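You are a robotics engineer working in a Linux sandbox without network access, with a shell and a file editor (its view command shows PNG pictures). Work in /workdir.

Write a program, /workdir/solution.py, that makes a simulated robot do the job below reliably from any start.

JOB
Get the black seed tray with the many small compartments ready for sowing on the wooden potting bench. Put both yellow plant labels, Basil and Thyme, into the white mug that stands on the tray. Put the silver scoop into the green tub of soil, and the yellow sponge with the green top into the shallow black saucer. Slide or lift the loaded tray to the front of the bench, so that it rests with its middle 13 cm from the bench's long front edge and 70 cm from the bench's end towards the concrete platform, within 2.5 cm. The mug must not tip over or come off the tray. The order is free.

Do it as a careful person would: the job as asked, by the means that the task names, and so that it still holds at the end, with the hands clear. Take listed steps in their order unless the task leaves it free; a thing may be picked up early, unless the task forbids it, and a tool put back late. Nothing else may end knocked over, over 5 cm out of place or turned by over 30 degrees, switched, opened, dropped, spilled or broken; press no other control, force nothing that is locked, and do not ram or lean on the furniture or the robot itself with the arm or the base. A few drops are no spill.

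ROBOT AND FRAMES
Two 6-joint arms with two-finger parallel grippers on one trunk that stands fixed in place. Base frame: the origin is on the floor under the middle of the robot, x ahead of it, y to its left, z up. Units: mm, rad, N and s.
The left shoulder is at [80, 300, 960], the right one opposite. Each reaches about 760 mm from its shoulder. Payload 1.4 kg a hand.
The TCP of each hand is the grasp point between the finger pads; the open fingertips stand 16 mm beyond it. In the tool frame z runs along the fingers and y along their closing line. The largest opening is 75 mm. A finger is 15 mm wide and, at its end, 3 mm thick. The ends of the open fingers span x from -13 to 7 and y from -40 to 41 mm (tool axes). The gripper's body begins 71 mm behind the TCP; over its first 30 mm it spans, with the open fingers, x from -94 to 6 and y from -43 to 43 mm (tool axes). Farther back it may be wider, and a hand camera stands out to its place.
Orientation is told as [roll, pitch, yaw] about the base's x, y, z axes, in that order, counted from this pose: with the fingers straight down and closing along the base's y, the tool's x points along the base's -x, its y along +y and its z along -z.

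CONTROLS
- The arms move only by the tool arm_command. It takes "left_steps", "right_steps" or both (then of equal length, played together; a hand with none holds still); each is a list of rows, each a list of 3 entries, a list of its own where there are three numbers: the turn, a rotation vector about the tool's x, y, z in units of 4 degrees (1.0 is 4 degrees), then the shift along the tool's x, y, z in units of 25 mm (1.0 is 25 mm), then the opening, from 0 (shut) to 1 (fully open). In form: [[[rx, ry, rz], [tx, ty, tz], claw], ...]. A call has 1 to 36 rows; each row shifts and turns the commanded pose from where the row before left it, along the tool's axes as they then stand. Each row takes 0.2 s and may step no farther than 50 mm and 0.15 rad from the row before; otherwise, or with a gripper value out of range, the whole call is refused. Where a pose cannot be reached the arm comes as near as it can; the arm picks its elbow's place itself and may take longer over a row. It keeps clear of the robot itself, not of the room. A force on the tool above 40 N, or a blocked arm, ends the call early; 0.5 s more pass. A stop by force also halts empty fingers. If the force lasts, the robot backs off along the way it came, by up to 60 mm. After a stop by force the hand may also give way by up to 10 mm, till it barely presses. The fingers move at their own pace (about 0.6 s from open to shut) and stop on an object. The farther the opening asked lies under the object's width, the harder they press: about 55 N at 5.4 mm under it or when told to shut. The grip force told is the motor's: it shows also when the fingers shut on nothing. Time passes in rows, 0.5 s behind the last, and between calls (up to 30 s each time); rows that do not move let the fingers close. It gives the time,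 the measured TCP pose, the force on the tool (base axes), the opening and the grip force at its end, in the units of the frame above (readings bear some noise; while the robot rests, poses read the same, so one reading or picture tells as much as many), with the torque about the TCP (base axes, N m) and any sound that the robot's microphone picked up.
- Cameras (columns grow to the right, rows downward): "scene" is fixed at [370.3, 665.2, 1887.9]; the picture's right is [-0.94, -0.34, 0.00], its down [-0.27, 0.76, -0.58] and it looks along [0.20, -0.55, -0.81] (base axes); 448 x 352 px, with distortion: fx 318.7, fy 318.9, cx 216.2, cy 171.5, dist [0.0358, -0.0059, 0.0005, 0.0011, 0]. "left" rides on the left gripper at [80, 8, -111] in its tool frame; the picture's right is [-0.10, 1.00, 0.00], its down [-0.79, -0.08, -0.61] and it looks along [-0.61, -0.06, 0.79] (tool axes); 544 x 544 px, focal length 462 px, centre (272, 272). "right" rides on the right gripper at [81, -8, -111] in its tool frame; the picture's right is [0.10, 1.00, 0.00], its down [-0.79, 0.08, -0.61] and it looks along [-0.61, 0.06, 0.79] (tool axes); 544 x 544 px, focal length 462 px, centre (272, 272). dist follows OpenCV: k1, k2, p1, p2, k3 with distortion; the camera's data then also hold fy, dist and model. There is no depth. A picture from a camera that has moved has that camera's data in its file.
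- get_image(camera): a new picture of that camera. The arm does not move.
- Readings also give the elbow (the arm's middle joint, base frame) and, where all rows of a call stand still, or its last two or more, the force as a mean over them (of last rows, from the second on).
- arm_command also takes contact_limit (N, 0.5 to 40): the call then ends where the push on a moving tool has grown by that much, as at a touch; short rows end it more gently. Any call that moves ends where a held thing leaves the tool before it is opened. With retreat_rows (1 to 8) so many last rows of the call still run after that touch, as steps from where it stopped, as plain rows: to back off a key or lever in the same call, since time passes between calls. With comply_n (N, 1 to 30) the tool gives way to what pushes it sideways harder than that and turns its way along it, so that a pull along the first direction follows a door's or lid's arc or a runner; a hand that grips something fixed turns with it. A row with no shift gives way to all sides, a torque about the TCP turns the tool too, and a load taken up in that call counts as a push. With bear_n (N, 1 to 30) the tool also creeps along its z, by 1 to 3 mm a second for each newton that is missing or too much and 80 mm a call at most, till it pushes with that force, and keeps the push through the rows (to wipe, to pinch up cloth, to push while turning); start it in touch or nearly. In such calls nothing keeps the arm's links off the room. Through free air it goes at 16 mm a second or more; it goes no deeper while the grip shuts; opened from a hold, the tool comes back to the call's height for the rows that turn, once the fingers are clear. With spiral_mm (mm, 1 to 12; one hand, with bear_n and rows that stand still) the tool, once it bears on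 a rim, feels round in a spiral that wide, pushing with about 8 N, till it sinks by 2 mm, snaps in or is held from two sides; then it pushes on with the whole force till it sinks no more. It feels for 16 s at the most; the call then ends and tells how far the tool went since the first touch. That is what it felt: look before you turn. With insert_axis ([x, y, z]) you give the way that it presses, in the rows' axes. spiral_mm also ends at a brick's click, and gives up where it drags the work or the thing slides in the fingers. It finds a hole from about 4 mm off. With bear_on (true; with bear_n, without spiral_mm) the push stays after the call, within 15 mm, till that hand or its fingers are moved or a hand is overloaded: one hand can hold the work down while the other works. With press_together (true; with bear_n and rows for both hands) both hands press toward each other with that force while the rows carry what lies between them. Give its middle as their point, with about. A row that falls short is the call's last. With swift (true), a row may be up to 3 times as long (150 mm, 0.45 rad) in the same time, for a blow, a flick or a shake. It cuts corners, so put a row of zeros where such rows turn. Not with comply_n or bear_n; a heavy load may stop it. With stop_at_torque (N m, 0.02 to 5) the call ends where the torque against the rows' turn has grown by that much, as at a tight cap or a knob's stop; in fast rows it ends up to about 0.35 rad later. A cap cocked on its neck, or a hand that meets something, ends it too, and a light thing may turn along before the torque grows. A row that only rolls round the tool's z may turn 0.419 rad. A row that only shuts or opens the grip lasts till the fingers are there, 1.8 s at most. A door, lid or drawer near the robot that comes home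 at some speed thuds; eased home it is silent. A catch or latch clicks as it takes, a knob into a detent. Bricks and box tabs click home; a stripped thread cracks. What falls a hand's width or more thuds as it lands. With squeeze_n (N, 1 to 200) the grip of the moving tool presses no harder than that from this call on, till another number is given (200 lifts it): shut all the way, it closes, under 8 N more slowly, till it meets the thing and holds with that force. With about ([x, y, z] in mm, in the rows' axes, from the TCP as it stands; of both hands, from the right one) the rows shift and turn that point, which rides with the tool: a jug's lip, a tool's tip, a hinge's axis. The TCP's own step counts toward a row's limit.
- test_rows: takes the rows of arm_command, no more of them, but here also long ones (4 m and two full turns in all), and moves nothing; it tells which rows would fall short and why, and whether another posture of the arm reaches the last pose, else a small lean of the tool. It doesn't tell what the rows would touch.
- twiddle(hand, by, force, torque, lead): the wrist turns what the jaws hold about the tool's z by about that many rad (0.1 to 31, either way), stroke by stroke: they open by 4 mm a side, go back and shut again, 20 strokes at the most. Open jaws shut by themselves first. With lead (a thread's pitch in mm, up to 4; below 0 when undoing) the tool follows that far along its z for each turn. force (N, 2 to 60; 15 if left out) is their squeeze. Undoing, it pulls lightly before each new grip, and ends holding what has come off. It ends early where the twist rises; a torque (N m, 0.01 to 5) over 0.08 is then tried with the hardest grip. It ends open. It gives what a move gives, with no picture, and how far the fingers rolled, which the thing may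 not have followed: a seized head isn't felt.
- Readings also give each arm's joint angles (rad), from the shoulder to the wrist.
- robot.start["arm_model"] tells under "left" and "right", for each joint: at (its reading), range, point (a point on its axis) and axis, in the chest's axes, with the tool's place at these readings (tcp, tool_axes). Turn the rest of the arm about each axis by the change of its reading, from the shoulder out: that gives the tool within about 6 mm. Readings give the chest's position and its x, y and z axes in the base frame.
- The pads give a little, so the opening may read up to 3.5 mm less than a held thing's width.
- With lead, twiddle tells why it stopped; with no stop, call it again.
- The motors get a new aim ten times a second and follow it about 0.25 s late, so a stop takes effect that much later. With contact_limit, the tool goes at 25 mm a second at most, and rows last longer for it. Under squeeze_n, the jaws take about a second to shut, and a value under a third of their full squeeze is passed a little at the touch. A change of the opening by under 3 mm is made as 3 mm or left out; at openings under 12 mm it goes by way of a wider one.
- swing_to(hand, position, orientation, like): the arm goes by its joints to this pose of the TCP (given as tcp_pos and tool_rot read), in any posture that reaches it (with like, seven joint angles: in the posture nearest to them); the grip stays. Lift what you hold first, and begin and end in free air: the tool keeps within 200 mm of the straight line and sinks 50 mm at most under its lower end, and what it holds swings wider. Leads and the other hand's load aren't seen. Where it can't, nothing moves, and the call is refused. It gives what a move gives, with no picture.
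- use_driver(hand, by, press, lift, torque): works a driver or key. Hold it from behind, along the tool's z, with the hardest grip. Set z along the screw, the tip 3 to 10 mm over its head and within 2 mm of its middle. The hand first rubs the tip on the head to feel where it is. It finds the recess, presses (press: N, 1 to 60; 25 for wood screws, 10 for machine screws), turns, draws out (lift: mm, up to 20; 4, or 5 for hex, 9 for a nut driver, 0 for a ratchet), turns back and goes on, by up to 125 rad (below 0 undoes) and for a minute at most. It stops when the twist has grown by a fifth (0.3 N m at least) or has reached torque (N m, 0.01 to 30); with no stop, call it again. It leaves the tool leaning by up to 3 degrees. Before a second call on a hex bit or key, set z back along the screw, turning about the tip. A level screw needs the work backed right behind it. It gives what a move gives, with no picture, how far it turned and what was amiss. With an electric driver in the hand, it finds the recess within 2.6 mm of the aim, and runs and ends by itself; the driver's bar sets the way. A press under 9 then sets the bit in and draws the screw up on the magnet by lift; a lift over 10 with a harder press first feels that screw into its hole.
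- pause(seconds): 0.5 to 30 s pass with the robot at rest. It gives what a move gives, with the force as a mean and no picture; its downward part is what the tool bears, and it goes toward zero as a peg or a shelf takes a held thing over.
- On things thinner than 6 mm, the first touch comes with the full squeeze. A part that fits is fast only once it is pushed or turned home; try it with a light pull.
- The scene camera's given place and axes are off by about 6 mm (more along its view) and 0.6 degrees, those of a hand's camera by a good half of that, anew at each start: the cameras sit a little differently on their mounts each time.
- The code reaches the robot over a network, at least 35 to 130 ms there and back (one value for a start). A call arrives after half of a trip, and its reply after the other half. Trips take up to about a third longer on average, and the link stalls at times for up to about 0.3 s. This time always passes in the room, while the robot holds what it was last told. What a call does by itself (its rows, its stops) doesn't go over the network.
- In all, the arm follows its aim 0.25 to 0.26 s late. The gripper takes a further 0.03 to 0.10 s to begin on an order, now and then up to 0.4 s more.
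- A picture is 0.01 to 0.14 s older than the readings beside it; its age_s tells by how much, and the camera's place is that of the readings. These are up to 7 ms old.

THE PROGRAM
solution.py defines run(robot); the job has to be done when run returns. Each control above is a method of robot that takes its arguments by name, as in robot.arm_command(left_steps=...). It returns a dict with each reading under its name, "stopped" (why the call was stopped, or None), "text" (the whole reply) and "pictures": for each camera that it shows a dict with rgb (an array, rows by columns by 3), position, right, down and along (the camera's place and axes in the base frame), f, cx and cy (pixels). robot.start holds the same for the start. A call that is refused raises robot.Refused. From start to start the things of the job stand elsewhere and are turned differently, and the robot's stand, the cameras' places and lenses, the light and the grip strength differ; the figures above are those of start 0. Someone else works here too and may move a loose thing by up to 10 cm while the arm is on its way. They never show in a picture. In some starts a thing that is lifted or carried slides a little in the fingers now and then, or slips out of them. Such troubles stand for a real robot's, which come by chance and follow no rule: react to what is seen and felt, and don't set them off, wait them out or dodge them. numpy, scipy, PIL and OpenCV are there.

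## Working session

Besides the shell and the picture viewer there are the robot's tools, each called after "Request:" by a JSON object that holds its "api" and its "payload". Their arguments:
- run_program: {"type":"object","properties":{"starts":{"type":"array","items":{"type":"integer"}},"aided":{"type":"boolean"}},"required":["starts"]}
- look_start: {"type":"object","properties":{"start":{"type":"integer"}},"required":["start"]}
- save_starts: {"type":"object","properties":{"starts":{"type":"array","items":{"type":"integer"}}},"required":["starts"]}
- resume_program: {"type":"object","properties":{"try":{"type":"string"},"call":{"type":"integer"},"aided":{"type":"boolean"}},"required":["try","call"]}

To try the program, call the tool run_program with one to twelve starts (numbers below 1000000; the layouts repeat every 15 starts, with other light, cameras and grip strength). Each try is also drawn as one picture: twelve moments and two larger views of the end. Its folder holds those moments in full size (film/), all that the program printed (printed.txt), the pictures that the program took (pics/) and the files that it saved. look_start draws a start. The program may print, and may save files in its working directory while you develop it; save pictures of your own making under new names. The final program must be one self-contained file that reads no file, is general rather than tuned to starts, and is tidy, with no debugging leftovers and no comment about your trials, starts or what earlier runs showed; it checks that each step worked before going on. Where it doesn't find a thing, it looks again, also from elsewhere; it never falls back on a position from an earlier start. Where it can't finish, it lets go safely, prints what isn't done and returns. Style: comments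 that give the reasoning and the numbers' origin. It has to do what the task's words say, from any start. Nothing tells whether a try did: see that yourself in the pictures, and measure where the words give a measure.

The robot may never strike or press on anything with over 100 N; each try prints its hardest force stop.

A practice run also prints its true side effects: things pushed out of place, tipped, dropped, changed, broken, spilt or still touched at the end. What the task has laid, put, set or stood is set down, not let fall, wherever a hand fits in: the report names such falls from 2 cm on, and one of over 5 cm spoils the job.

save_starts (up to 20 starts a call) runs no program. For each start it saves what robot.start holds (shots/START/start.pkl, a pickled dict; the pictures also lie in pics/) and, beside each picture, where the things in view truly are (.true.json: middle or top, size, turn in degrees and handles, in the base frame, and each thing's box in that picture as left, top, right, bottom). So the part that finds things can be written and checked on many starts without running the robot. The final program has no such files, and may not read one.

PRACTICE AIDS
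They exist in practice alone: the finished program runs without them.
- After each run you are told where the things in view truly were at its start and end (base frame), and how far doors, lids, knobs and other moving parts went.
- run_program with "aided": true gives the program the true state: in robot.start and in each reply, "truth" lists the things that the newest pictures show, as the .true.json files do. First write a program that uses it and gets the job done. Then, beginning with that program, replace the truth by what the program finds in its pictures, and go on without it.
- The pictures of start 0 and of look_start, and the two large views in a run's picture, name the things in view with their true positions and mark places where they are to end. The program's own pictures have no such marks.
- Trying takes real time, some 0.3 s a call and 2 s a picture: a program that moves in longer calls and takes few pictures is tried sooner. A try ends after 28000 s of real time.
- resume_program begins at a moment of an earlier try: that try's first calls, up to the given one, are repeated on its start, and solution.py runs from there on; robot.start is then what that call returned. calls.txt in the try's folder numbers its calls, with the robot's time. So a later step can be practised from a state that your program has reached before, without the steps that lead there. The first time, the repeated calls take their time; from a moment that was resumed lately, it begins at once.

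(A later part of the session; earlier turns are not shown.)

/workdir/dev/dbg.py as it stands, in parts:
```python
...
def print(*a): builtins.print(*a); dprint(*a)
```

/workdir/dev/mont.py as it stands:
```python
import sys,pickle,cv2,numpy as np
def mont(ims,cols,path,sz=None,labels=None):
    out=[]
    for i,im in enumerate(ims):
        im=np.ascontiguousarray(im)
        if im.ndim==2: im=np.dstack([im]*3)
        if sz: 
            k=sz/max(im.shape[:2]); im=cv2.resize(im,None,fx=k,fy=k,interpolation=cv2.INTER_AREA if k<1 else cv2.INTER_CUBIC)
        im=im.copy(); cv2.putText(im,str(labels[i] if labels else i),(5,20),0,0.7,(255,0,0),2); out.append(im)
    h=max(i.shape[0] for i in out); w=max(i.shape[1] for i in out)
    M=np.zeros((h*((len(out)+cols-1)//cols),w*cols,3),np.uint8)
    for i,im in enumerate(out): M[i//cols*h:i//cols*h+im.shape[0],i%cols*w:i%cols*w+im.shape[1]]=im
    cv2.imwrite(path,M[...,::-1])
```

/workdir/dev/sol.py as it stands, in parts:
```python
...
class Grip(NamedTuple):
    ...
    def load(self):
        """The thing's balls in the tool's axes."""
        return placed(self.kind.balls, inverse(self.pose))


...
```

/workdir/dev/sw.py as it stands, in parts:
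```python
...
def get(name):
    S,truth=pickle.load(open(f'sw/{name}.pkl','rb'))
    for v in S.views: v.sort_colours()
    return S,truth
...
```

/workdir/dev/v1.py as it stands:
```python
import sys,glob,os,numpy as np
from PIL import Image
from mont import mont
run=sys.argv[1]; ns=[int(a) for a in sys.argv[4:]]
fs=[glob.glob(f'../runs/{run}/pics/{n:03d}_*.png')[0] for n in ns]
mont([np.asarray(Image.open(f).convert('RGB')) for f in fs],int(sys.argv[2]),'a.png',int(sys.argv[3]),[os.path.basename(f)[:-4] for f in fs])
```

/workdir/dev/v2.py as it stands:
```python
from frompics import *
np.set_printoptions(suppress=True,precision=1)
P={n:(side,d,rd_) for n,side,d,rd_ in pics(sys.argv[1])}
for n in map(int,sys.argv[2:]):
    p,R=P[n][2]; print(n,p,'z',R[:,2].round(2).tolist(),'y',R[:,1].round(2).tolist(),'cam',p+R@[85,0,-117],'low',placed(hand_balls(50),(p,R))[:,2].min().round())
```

View /workdir/dev/a.png

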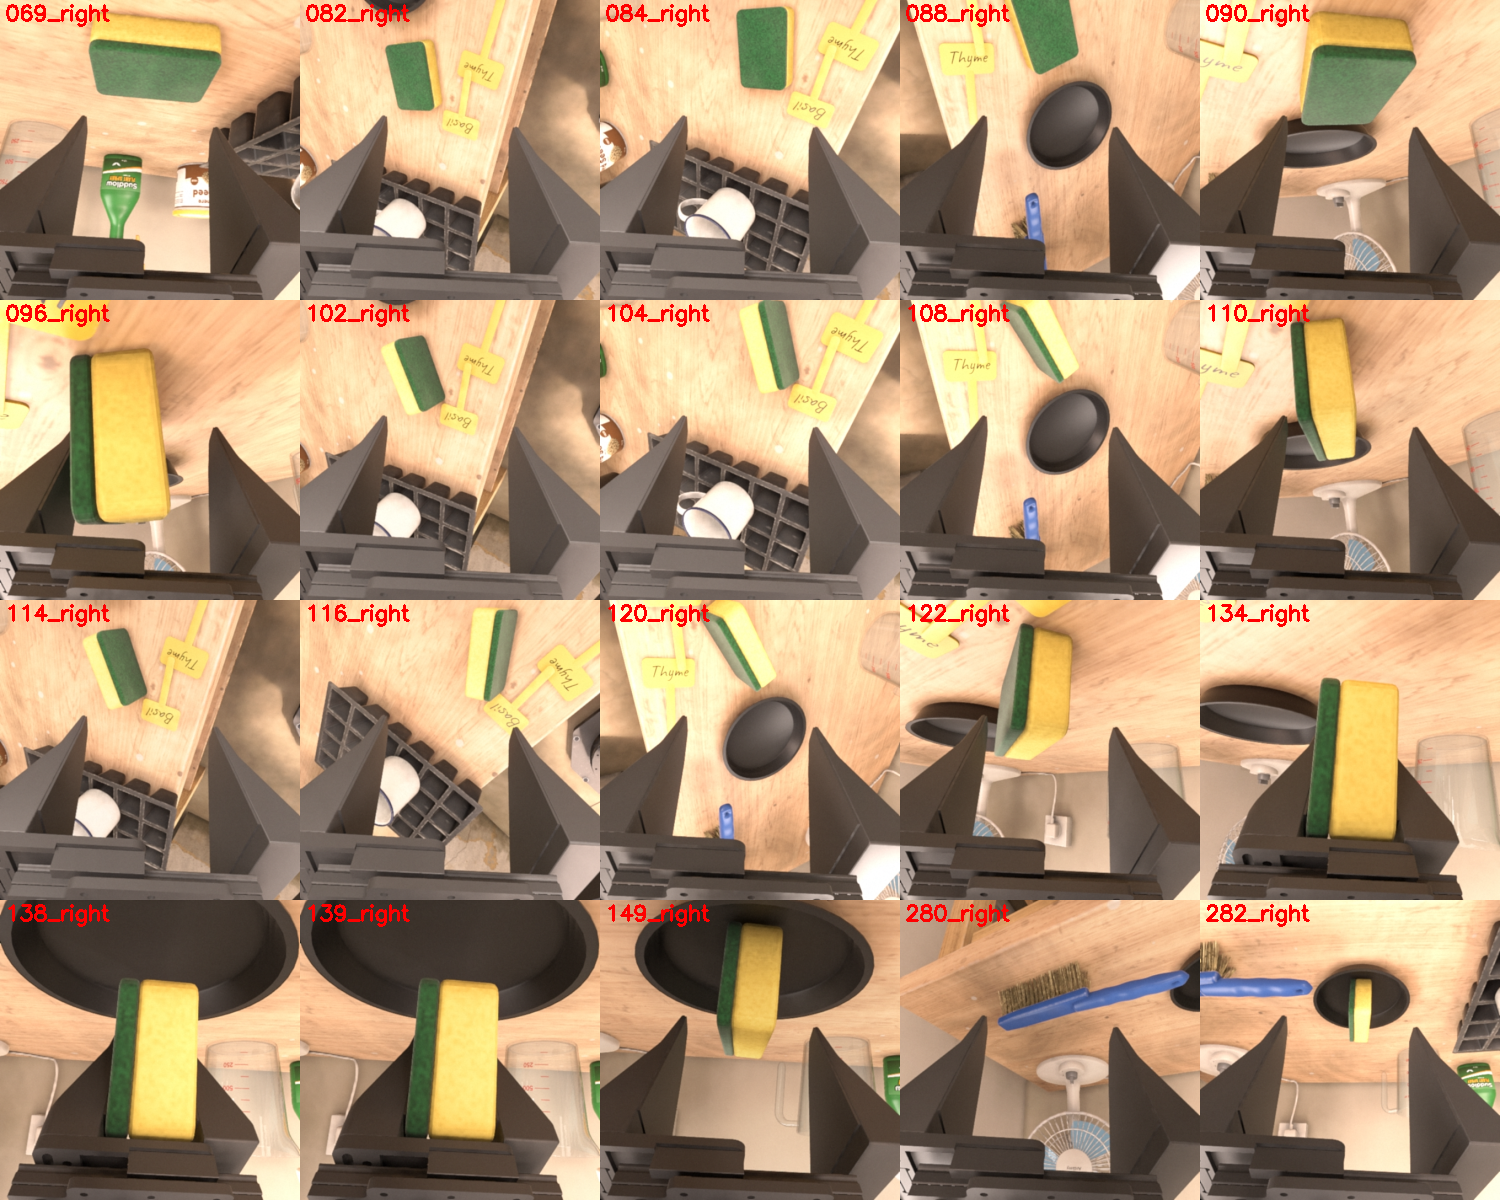

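```bash
cd /workdir/dev; sed -n 66,150p ../runs/030_start93/calls.txt | cut -c1-220; python3 v2.py 030_start93 69 90 96 110 122 134 138; python3 v1.py 030_start93 2 544 90 96 110 122
```

```text
66 151.6 s get_image
67 160.1 s arm_command
68 160.8 s arm_command
69 160.9 s get_image
70 165.3 s arm_command
71 165.4 s get_image
72 166.6 s arm_command
73 167.9 s arm_command
74 169.2 s arm_command
75 171.9 s arm_command
76 172.0 s get_image
77 174.5 s arm_command
78 175.9 s arm_command
79 176.9 s arm_command
80 184.4 s arm_command
81 184.5 s get_image
82 188.0 s arm_command
83 188.1 s get_image
84 196.6 s arm_command
85 197.4 s arm_command
86 197.4 s get_image
87 201.9 s arm_command
88 202.1 s get_image
89 203.4 s arm_command
90 210.7 s arm_command
91 210.8 s get_image
92 213.7 s arm_command
93 213.8 s get_image
94 222.3 s arm_command
95 224.1 s arm_command
96 224.2 s get_image
97 228.4 s arm_command
98 228.5 s get_image
99 229.6 s arm_command
100 231.0 s arm_command
101 232.2 s arm_command
102 233.4 s arm_command
103 236.2 s arm_command
104 237.4 s arm_command
105 238.6 s arm_command
106 244.0 s arm_command
107 246.5 s arm_command
108 247.5 s arm_command
109 247.5 s get_image
110 252.6 s arm_command
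111 253.6 s arm_command
112 253.7 s get_image
113 254.1 s get_image
114 255.6 s arm_command
115 257.2 s arm_command
116 258.4 s arm_command
117 260.6 s arm_command
118 261.6 s arm_command
119 263.6 s arm_command
120 266.2 s arm_command
121 267.2 s arm_command
122 267.3 s get_image
123 269.0 s arm_command
124 272.4 s arm_command
125 280.8 s arm_command
126 283.0 s arm_command
127 287.0 s arm_command
128 287.1 s get_image
129 289.8 s arm_command
130 291.4 s arm_command
131 292.6 s arm_command
132 294.8 s arm_command
133 294.9 s get_image
134 298.4 s arm_command
135 301.2 s arm_command
136 302.2 s arm_command
137 302.3 s get_image
138 309.8 s arm_command
139 310.8 s arm_command
140 310.9 s get_image
141 311.3 s get_image
142 313.1 s arm_command
143 315.5 s arm_command
144 316.7 s arm_command
145 318.4 s arm_command
146 319.4 s arm_command
147 321.2 s arm_command
148 323.6 s arm_command
149 325.7 s arm_command
150 325.8 s get_image
69 [ 562.5 -141.1  985.3] z [0.57, 0.17, -0.81] y [-0.31, 0.95, -0.01] cam [ 431.3 -183.1 1029.2] low 972.0
90 [ 564.4 -166.   961.1] z [0.41, -0.44, -0.8] y [0.87, 0.45, 0.2] cam [ 493.9  -47.9 1005.8] low 943.0
96 [ 586.6 -192.5  908. ] z [0.39, -0.47, -0.79] y [0.88, 0.43, 0.18] cam [519.1 -72.1 951. ] low 891.0
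110 [ 564.7 -156.8  960.6] z [0.41, -0.44, -0.8] y [0.87, 0.46, 0.2] cam [ 493.   -39.4 1005.3] low 943.0
122 [ 558.3 -152.4  953. ] z [0.48, -0.45, -0.75] y [0.7, 0.72, 0.02] cam [457.  -54.4 985.6] low 940.0
134 [ 585.  -176.1  953.9] z [0.49, -0.45, -0.75] y [0.69, 0.72, 0.02] cam [482.7 -78.7 985.1] low 941.0
138 [ 628.  -348.1  948.7] z [0.66, -0.07, -0.75] y [0.08, 1.0, -0.02] cam [ 487.3 -336.   980.2] low 936.0
```

View /workdir/dev/a.png

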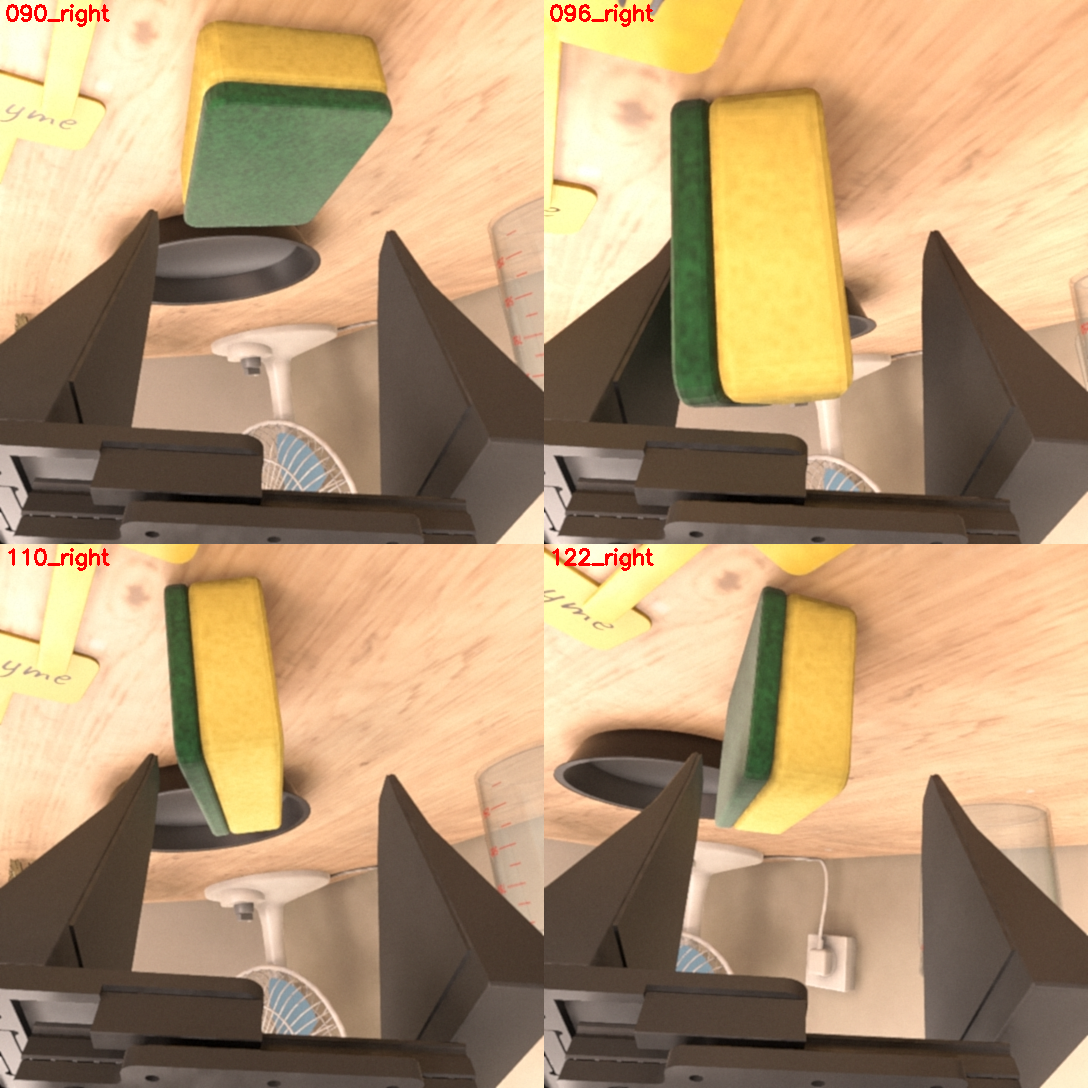

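```bash
cd /workdir/dev; cat ../runs/030_start95/printed.txt; ls ../runs/030_start95/pics | grep png | tr '\n' ' ' | cut -c1-3000; ls ../runs/030_start95/film
```

```text
Looking again, as the saucer is out of reach.
The job is done.
000_left.png 000_right.png 000_scene.png 008_right.png 011_right.png 013_right.png 016_right.png 018_right.png 021_right.png 023_right.png 026_right.png 028_right.png 032_right.png 034_right.png 038_left.png 041_left.png 043_left.png 046_left.png 048_left.png 051_left.png 053_left.png 056_left.png 058_left.png 062_left.png 064_left.png 069_right.png 077_right.png 082_right.png 085_right.png 086_right.png 091_left.png 095_left.png 099_left.png 118_right.png 121_right.png 123_right.png 125_right.png 127_right.png 130_right.png 132_right.png 134_right.png 136_right.png 140_right.png 142_right.png 145_left.png 148_left.png 150_left.png 152_left.png 154_left.png 156_left.png 159_left.png 161_left.png 163_left.png 167_left.png 169_left.png 175_right.png 186_right.png 190_right.png 195_right.png 196_left.png 209_left.png 212_right.png 220_right.png 224_right.png 229_right.png 230_left.png 243_left.png 253_left.png 260_left.png 267_right.png 278_right.png 285_right.png 291_right.png 295_right.png 300_right.png 301_right.png 304_left.png 307_left.png 311_left.png 316_right.png 328_right.png 332_left.png 338_left.png 348_left.png 351_left.png 354_left.png 359_right.png 361_right.png 363_right.png 365_right.png 367_right.png 369_right.png 371_right.png 373_right.png 375_right.png 379_right.png 381_right.png 384_left.png 386_left.png 388_left.png 390_left.png 392_left.png 394_left.png 396_left.png 398_left.png 400_left.png 404_left.png 406_left.png 
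00_0s.png
01_23s.png
02_57s.png
03_103s.png
04_143s.png
05_185s.png
06_237s.png
07_303s.png
08_388s.png
09_543s.png
10_678s.png
11_810s.png
```

```bash
cd /workdir/dev; python3 v1.py 030_start95 5 300 8 11 69 85 86 91 95 99 118 121 285 291 295 300 301 304 307 311 316 328; python3 v2.py 030_start95 69 77 82 85 86 285 291 295 300 301 316 328;  awk 'NR>=244 && NR<=285' ../runs/030_start95/calls.txt | tr '\n' ';'
```

```text
69 [ 593.7 -229.   958.5] z [0.29, 0.49, -0.82] y [-0.95, 0.23, -0.2] cam [ 551.7 -357.7 1009.4] low 940.0
77 [ 606.3 -193.3  909. ] z [0.29, 0.49, -0.82] y [-0.95, 0.23, -0.2] cam [ 564.9 -322.2  960. ] low 891.0
82 [ 604.5 -192.5  957.8] z [0.3, 0.49, -0.81] y [-0.95, 0.23, -0.21] cam [ 562.1 -321.7 1007.3] low 939.0
85 [ 627.1 -345.8  961.1] z [0.56, -0.29, -0.77] y [0.25, 0.95, -0.18] cam [ 494.2 -303.9  999.8] low 944.0
86 [ 627.1 -345.8  961.1] z [0.56, -0.29, -0.77] y [0.25, 0.95, -0.18] cam [ 494.2 -303.9  999.8] low 944.0
285 [ 579.7 -257.3  957.1] z [0.32, 0.55, -0.78] y [-0.94, 0.28, -0.19] cam [ 533.  -388.4  996.6] low 939.0
291 [ 599.8 -219.4  909.1] z [0.33, 0.55, -0.77] y [-0.94, 0.29, -0.19] cam [ 551.3 -350.2  947.5] low 891.0
295 [ 599.3 -219.   956.1] z [0.34, 0.55, -0.77] y [-0.94, 0.29, -0.2] cam [ 550.6 -349.9  993.8] low 938.0
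300 [ 549.3 -368.6  951.9] z [0.15, -0.67, -0.72] y [0.94, 0.33, -0.11] cam [ 504.8 -233.6  978.6] low 937.0
301 [ 549.3 -368.7  951.9] z [0.15, -0.67, -0.72] y [0.94, 0.33, -0.11] cam [ 504.8 -233.6  978.6] low 937.0
316 [ 470.2 -461.7  950.5] z [0.56, -0.38, -0.74] y [0.39, 0.91, -0.17] cam [ 342.7 -401.1  981.8] low 934.0
328 [ 440.5 -451.5  966.2] z [0.56, -0.39, -0.74] y [0.39, 0.9, -0.18] cam [ 313.3 -390.   996.8] low 949.0
244 555.5 s arm_command;245 555.6 s get_image;246 556.7 s arm_command;247 558.1 s arm_command;248 559.3 s arm_command;249 560.5 s arm_command;250 563.2 s arm_command;251 563.3 s get_image;252 567.4 s arm_command;253 569.8 s arm_command;254 570.7 s arm_command;255 570.8 s get_image;256 579.0 s arm_command;257 580.4 s arm_command;258 581.4 s arm_command;259 581.4 s get_image;260 581.8 s get_image;261 589.9 s arm_command;262 592.9 s arm_command;263 593.0 s get_image;264 601.1 s arm_command;265 602.3 s arm_command;266 602.4 s get_image;267 610.7 s arm_command;268 611.7 s arm_command;269 611.7 s get_image;270 620.0 s arm_command;271 623.8 s arm_command;272 630.4 s arm_command;273 631.4 s arm_command;274 631.5 s get_image;275 633.1 s arm_command;276 634.3 s arm_command;277 635.9 s arm_command;278 637.3 s arm_command;279 638.5 s arm_command;280 640.5 s arm_command;281 641.4 s arm_command;282 643.2 s arm_command;283 645.9 s arm_command;284 646.9 s arm_command;285 647.0 s get_image;
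```

View /workdir/dev/a.png

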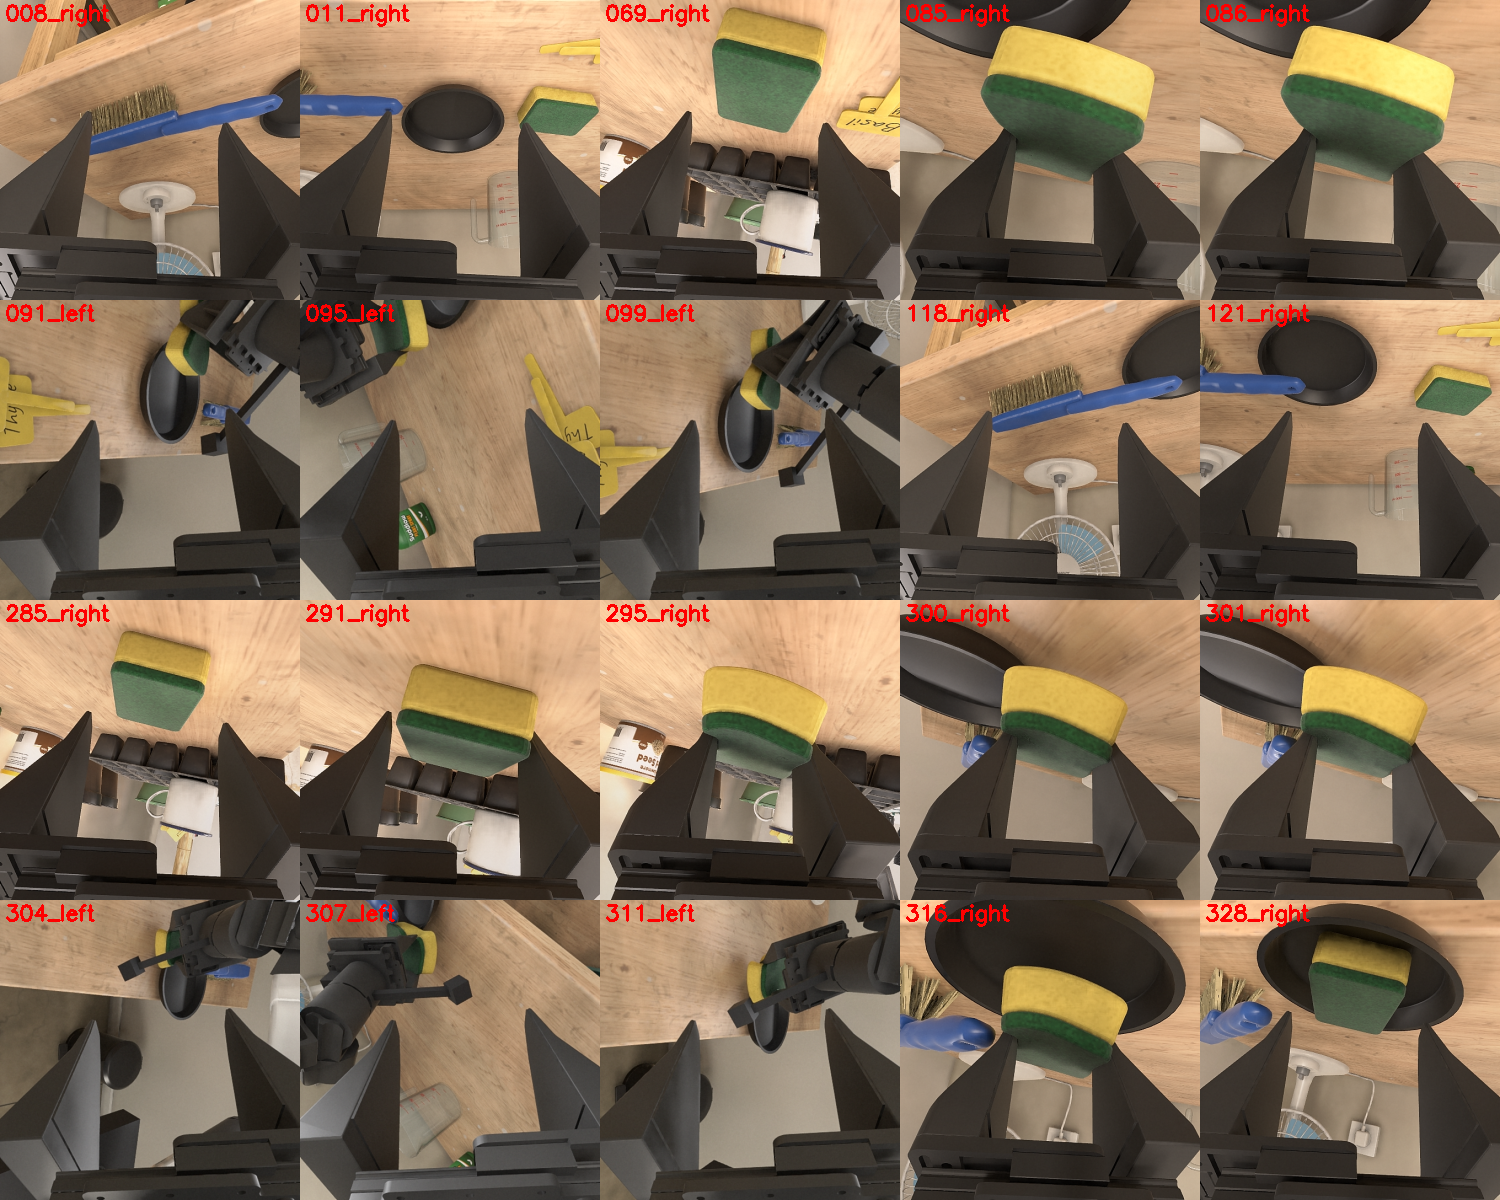

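```bash
cd /workdir/dev; python3 v1.py 030_start95 3 480 118 359 304 121 361 307 136 375 311; python3 v2.py 030_start95 304 307 311 118 359; ls ../shots | tr '\n' ' '
```

```text
304 [ 451.  -110.9 1142.8] z [0.39, -0.61, -0.69] y [0.21, -0.67, 0.71] cam [ 481.5   -4.1 1235.4] low 1114.0
307 [ 421.3 -140.9 1085.4] z [0.22, -0.69, -0.69] y [-0.37, 0.6, -0.71] cam [ 318.7  -95.7 1176.8] low 1056.0
311 [ 485.3 -130.2 1059.6] z [0.48, -0.71, -0.51] y [0.13, -0.52, 0.85] cam [ 502.2   -6.3 1132.4] low 1029.0
118 [ 365.7 -508.1 1098.3] z [0.39, -0.24, -0.89] y [0.53, 0.85, 0.0] cam [ 256.2 -440.2 1163.8] low 1085.0
359 [ 365.2 -529.3 1097.7] z [0.37, -0.26, -0.89] y [0.57, 0.82, 0.0] cam [ 259.1 -456.3 1163.4] low 1084.0
0 1 10 11 12 13 14 15 16 17 18 19 2 3 4 5 6 7 8 9 
```

View /workdir/dev/a.png

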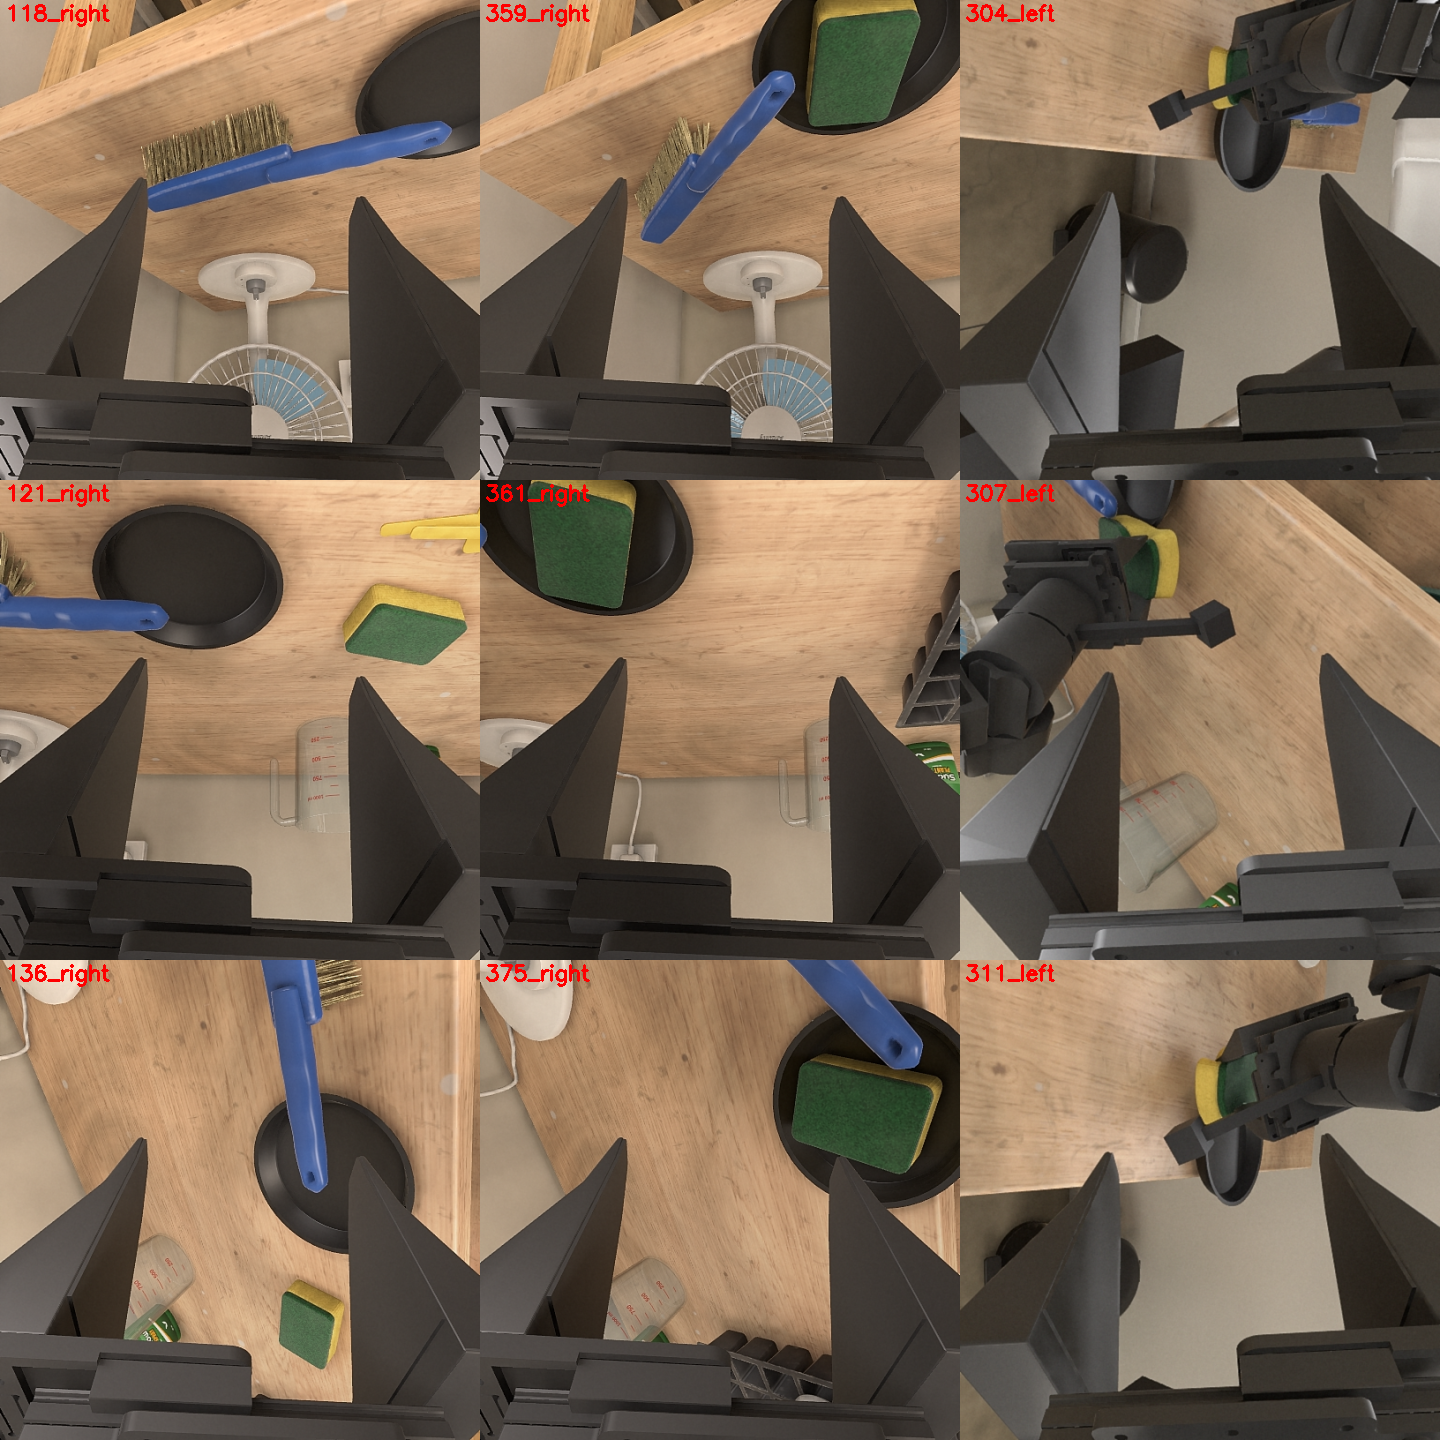

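```bash
cd /workdir/dev; cat frompics.py; cat build.py; cat dbg.py | head -80; python3 build.py; grep -n "hand brush" -r ../shots/5/*/000_scene.true.json ../shots/5/*.json 2>/dev/null | head -3; python3 - <<'E'
import json,glob
f=glob.glob('../shots/5/**/*scene*.true.json',recursive=True)[0]
t=json.load(open(f)); t=t['things'] if isinstance(t,dict) else t
for x in t: print(x['name'],x.get('centre'),x.get('yaw'),x.get('size'))
E
```

```text
# sweeps rebuilt from the pics folder of an unaided run
from sw import *
import json
from PIL import Image
def pics(run):
    for f in sorted(glob.glob(f'../runs/{run}/pics/*.png'),key=lambda f:int(os.path.basename(f).split('_')[0])):
        n,side=os.path.basename(f)[:-4].split('_')
        if int(n)==0 or side=='scene': continue
        d=json.load(open(f[:-4]+'.json')); d['rgb']=np.asarray(Image.open(f).convert('RGB'))
        A=np.array([d['right'],d['down'],d['along']]).T; R=A@MOUNT_AXES[side].T
        R=Rotation.from_matrix(R).as_matrix()
        yield int(n),side,d,(np.array(d['position'])-R@MOUNT_PLACE[side],R)
def sweeps2(run):
    P=list(pics(run)); out=[]; i=0
    while i+22<=len(P):
        if all(P[i+k][1]=='right' for k in range(11)) and all(P[i+11+k][1]=='left' for k in range(11)) and P[i][3][0][2]>1050 and P[i][3][0][1]<-470:
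            out.append(P[i:i+22]); i+=22
        else: i+=1
    return out
def build2(P):
    S=Survey()
    for k,(n,side,d,reading) in enumerate(P):
        S.add(View(d,side,reading,75.0),np.zeros((0,4))); S.views[-1].n=n
        if k in (10,21): S.calibrate_mount(side)
    return S
def cache2(run):
    os.makedirs('sw2',exist_ok=True)
    for n,P in enumerate(sweeps2(run)):
        f=f'sw2/{run}_{n}.pkl'
        if os.path.exists(f): continue
        S=build2(P)
        for v in S.views: v.likeness=None; v.descriptors=None
        S.pairs=[]
        pickle.dump((S,{}),open(f,'wb'))
def get2(name):
    S,truth=pickle.load(open(f'sw2/{name}.pkl','rb'))
    for v in S.views: v.sort_colours()
    return S
if __name__=='__main__':
    for r in sys.argv[1:]: cache2(r)
import sys,glob,os,re
here=os.path.dirname(os.path.abspath(__file__))
src=''.join(open(f).read() for f in sorted(glob.glob(here+'/src/*.py')))
open(here+'/sol.py','w').write(src)
if len(sys.argv)>1:
    if sys.argv[1]=='final':
        out=re.sub(r'(?m)^ *(note|state|check)\(.*\n','',src)
    else:
        out=src+''.join('\n\n'+open(here+'/'+f).read() for f in sys.argv[1:])
    compile(out,'solution.py','exec')
    open(here+'/../solution.py','w').write(out)
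import pickle, os, time, builtins
DBG = open('debug.txt', 'w', buffering=1)
def dprint(*a): builtins.print(*a, file=DBG)
np.set_printoptions(suppress=True, linewidth=200, precision=1)
def pack(r):
    if not r.get('pictures'): return r
    return {**r, 'pictures': {k: {**v, 'rgb': np.asarray(v['rgb'])} for k, v in r['pictures'].items()}}
class Spy:
    def __init__(s, robot):
        s.r = robot; s.start = robot.start; s.Refused = robot.Refused; s.truth = {}; s.f = open('log.pkl', 'wb')
        s.note('start', {}, robot.start)
    def note(s, name, kw, r):
        pickle.dump((name, kw, r), s.f); s.f.flush()
        if r.get('truth'):
            t = r['truth']; t = t['things'] if isinstance(t, dict) else t
            d = {}
            for x in t: d.setdefault(x['name'], []).append(x)
            s.truth.update(d)
    def __getattr__(s, name):
        f = getattr(s.r, name)
        def call(**kw):
            r = f(**kw); s.note(name, kw, r); return r
        return call
def state(h, tag=''):
    r = h.reply; p, R = h.pose(); s = h.side
    dprint(tag, 't', r['time_s'], 'true', p, 'read-aim', h.reading()[0] - h.aim[0], np.degrees(rot_vector(h.reading()[1] @ h.aim[1].T)), 'roll %.1f' % np.degrees(np.arcsin(R[2, 1])), 'F', r[s + '_contact_force'], 'open', r[s + '_opening'], r[s + '_grip_force'], r['stopped'], [v for k, v in r.items() if 'reach' in k or 'sound' in k])
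def labels(spy): return [(x['centre'], x['yaw'], x['tilt'], x['foot_top_z']) for x in spy.truth['plant label']]
def note(*a): dprint(*[round(x,2) if isinstance(x,float) else x for x in a])
def check(job, tag, hand, vessel):
    spy = job.left.robot
    if not spy.truth: return
    vn, tn = {Mug: ('enamel mug', 'plant label'), Saucer: ('black pot saucer', 'sponge'), Tub: ('green soil tub', 'soil scoop')}[vessel]
    m = at(spy.truth[vn][0]['centre'], 880) - [16 * (vessel is Mug), 0, 0]
    dprint(' ', tag, 'truth', [(np.array(x['centre']) - m, x.get('tilt'), x.get('foot_top_z')) for x in spy.truth[tn]], 'believed', None if hand.held is None else hand.held.frame(hand.pose())[0] - at(job.things[vessel].xy, 880))
main = run
def run(robot): main(Spy(robot))
SEEN = open('seen.pkl', 'wb')
_seen_again, _look, _survey_bench = Job.seen_again, Hand.look, Job.survey_bench
def _look2(self, *a):
    v = _look(self, *a); self.last_view = v; return v
def _seen2(self, hand, kind, *a):
    old = self.things[kind]; under = [l.pose for l in self.under]; r = _seen_again(self, hand, kind, *a); v = hand.last_view
    pickle.dump(dict(kind=kind.__name__, pose=old.pose, z=old.z, axes=old.axes, under=under, c=v.c, R=v.R, f=v.f, centre=v.centre, rgb=v.rgb, free=v.free, ok=r is not None), SEEN); SEEN.flush(); return r
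def _survey2(self):
    v = _survey_bench(self); spy = self.left.robot
    dprint('survey at', self.left.reply['time_s'], 'in_mug', self.in_mug, labels(spy) if spy.truth else ''); return v
Hand.look, Job.seen_again, Job.survey_bench = _look2, _seen2, _survey2

def print(*a): builtins.print(*a); dprint(*a)
../shots/5/pics/000_scene.true.json:1:{"time_s": 0.0, "things": [{"name": "plant label", "centre": [510.0, -170.0, 883.0], "size": [62.0, 105.0, 2.0], "yaw": 0.0, "tilt": 0, "foot_top_z": [882.0, 884.0], "box": [281, 180, 311, 200]}, {"name": "enamel mug", "centre": [584.0, 56.0, 970.0], "size": [118.0, 86.0, 80.0], "yaw": 0.0, "tilt": 0, "foot_top_z": [930.0, 1010.0], "handles": [[641.0, 56.0, 981.0]], "box": [214, 165, 248, 205]}, {"name": "plant label", "centre": [503.0, -194.0, 881.0], "size": [62.0, 105.0, 2.0], "yaw": 8.0, "tilt": 0, "foot_top_z": [880.0, 882.0], "box": [291, 177, 316, 198]}, {"name": "soil scoop", "centre": [495.0, 390.0, 901.0], "size": [219.0, 75.0, 41.0], "yaw": 90.0, "tilt": 0, "foot_top_z": [880.0, 921.0], "handles": [[494.0, 455.0, 905.0]], "box": [99, 257, 174, 309]}, {"name": "green soil tub", "centre": [657.0, 426.0, 926.0], "size": [198.0, 193.0, 92.0], "yaw": 92.0, "tilt": 0, "foot_top_z": [880.0, 972.0], "box": [51, 201, 134, 277]}, {"name": "sponge", "centre": [607.0, -197.0, 896.0], "corners": [[587.0, -147.0, 883.0], [569.0, -235.0, 883.0], [627.0, -247.0, 883.0], [645.0, -159.0, 897.0]], "top_z": 912.0, "box": [266, 153, 300, 178]}, {"name": "black pot saucer", "centre": [630.0, -350.0, 892.0], "size": [158.0, 154.0, 25.0], "yaw": 0.0, "tilt": 0, "foot_top_z": [880.0, 905.0], "box": [286, 131, 333, 161]}, {"name": "seed tray", "centre": [589.0, 101.0, 905.0], "size": [330.0, 220.0, 50.0], "yaw": 6.0, "tilt": 0, "foot_top_z": [880.0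, 930.0], "box": [148, 158, 284, 259]}, {"name": "potting bench top", "top": [760.0, -130.0, 880.0], "size": [1488.0, 608.0], "yaw": -90.0}, {"name": "hand brush", "centre": [540.0, -550.0, 919.0], "size": [284.0, 36.0, 78.0], "yaw": -88.0, "tilt": 0, "foot_top_z": [880.0, 958.0], "handles": [[537.0, -466.0, 943.0]], "box": [344, 122, 386, 139]}, {"name": "left potting bench drawer", "centre": [680.0, 193.0, 741.0], "handles": [[482.0, 193.0, 764.0]], "moves": "slides", "axis": [-1.0, 0.0, 0.0], "now": 0.0, "shut_open": [0.0, 385.0], "box": [107, 241, 268, 348]}, {"name": "right potting bench drawer", "centre": [680.0, -452.0, 741.0], "handles": [[482.0, -452.0, 764.0]], "moves": "slides", "axis": [-1.0, 0.0, 0.0], "now": -0.0, "shut_open": [0.0, 385.0], "box": [287, 154, 397, 229]}]}
plant label [510.0, -170.0, 883.0] 0.0 [62.0, 105.0, 2.0]
enamel mug [584.0, 56.0, 970.0] 0.0 [118.0, 86.0, 80.0]
plant label [503.0, -194.0, 881.0] 8.0 [62.0, 105.0, 2.0]
soil scoop [495.0, 390.0, 901.0] 90.0 [219.0, 75.0, 41.0]
green soil tub [657.0, 426.0, 926.0] 92.0 [198.0, 193.0, 92.0]
sponge [607.0, -197.0, 896.0] None None
black pot saucer [630.0, -350.0, 892.0] 0.0 [158.0, 154.0, 25.0]
seed tray [589.0, 101.0, 905.0] 6.0 [330.0, 220.0, 50.0]
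potting bench top None -90.0 [1488.0, 608.0]
hand brush [540.0, -550.0, 919.0] -88.0 [284.0, 36.0, 78.0]
left potting bench drawer [680.0, 193.0, 741.0] None None
right potting bench drawer [680.0, -452.0, 741.0] None None
```

```bash
cd /workdir/dev; cat plan2.py; cat > t30.py <<'E'
import json,glob,numpy as np
rng=np.random.default_rng(0)
for n in range(15):
    t=json.load(open(f'../shots/{n}/pics/000_scene.true.json'))['things']
    d={x['name']:x for x in t}
    s=np.array(d['black pot saucer']['centre'][:2]); b=d['hand brush']; c=np.array(b['centre'][:2]); h=np.array(b['handles'][0][:2]); u=(h-c)/np.linalg.norm(h-c); tip=c+142*u
    a=rng.uniform(0,2*np.pi,5000); r=rng.uniform(50,100,5000); P=s+np.c_[np.cos(a),np.sin(a)]*r[:,None]
    dist=np.linalg.norm(P-(c+np.clip((P-c)@u,-142,142)[:,None]*u),axis=1)
    print(n,s,tip.round(),round(np.linalg.norm(tip-s)),[(k,(dist<k).mean().round(2)) for k in (25,45,60)], d['potting bench top']['top'])
E
python3 t30.py
```

```text
# offline: run the planning of each step with a fake robot
from plan1 import *
class Stop(Exception): pass
def dry(j,step):
    out=[]
    def note(*a):
        if a[0] in('drag','plan'): out.append(' '.join(str(np.round(x)) if not isinstance(x,str) else x for x in a))
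    sol.note=note; sol.state=lambda *a:None
    def go(hand,pose,*a,**k):
        if out and out[-1].startswith('plan'): raise Stop
    j.go=go; j.park=lambda h:None; j.seen_again=lambda h,k,w:j.things[k]; j.search=lambda *a:None
    for h in j.hands:
        h.pose=lambda h=h:own_pose(h,PARKED)
        for m in('grip','move','settle','advance'): setattr(h,m,lambda *a,**k:None)
    t=time.process_time()
    try: step()
    except Stop: pass
    except Failed as e: out.append('FAILED %s'%e)
    return '; '.join(out)+' %.0fs'%(time.process_time()-t)
if __name__=='__main__':
  for n in map(int,sys.argv[2:]):
    j=job_of(n); r=[]
    if 'S' in sys.argv[1]: r.append(dry(j,j.put_sponge)); j.things[Sponge]=Sponge(j.things[Saucer].pose)
    if 'L' in sys.argv[1]:
        r.append(dry(j,j.put_labels)); j.things[Label]=j.under.pop(); j.in_mug=1; r.append(dry(j,j.put_labels))
    if 'C' in sys.argv[1]: r.append(dry(j,j.put_scoop))
    print(n,'\n     '.join(r),flush=True)
0 [ 658. -400.] [ 535. -408.] 123 [(25, np.float64(0.0)), (45, np.float64(0.05)), (60, np.float64(0.11))] [760.0, -130.0, 880.0]
1 [ 713. -425.] [ 585. -408.] 129 [(25, np.float64(0.0)), (45, np.float64(0.04)), (60, np.float64(0.12))] [810.0, -130.0, 880.0]
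2 [ 630. -350.] [ 535. -408.] 111 [(25, np.float64(0.02)), (45, np.float64(0.07)), (60, np.float64(0.15))] [760.0, -130.0, 880.0]
3 [ 630. -350.] [ 535. -408.] 111 [(25, np.float64(0.01)), (45, np.float64(0.07)), (60, np.float64(0.15))] [760.0, -130.0, 880.0]Traceback (most recent call last):
  File "/workdir/dev/t30.py", line 6, in <module>
    s=np.array(d['black pot saucer']['centre'][:2]); b=d['hand brush']; c=np.array(b['centre'][:2]); h=np.array(b['handles'][0][:2]); u=(h-c)/np.linalg.norm(h-c); tip=c+142*u
                                                       ~^^^^^^^^^^^^^^
KeyError: 'hand brush'
```

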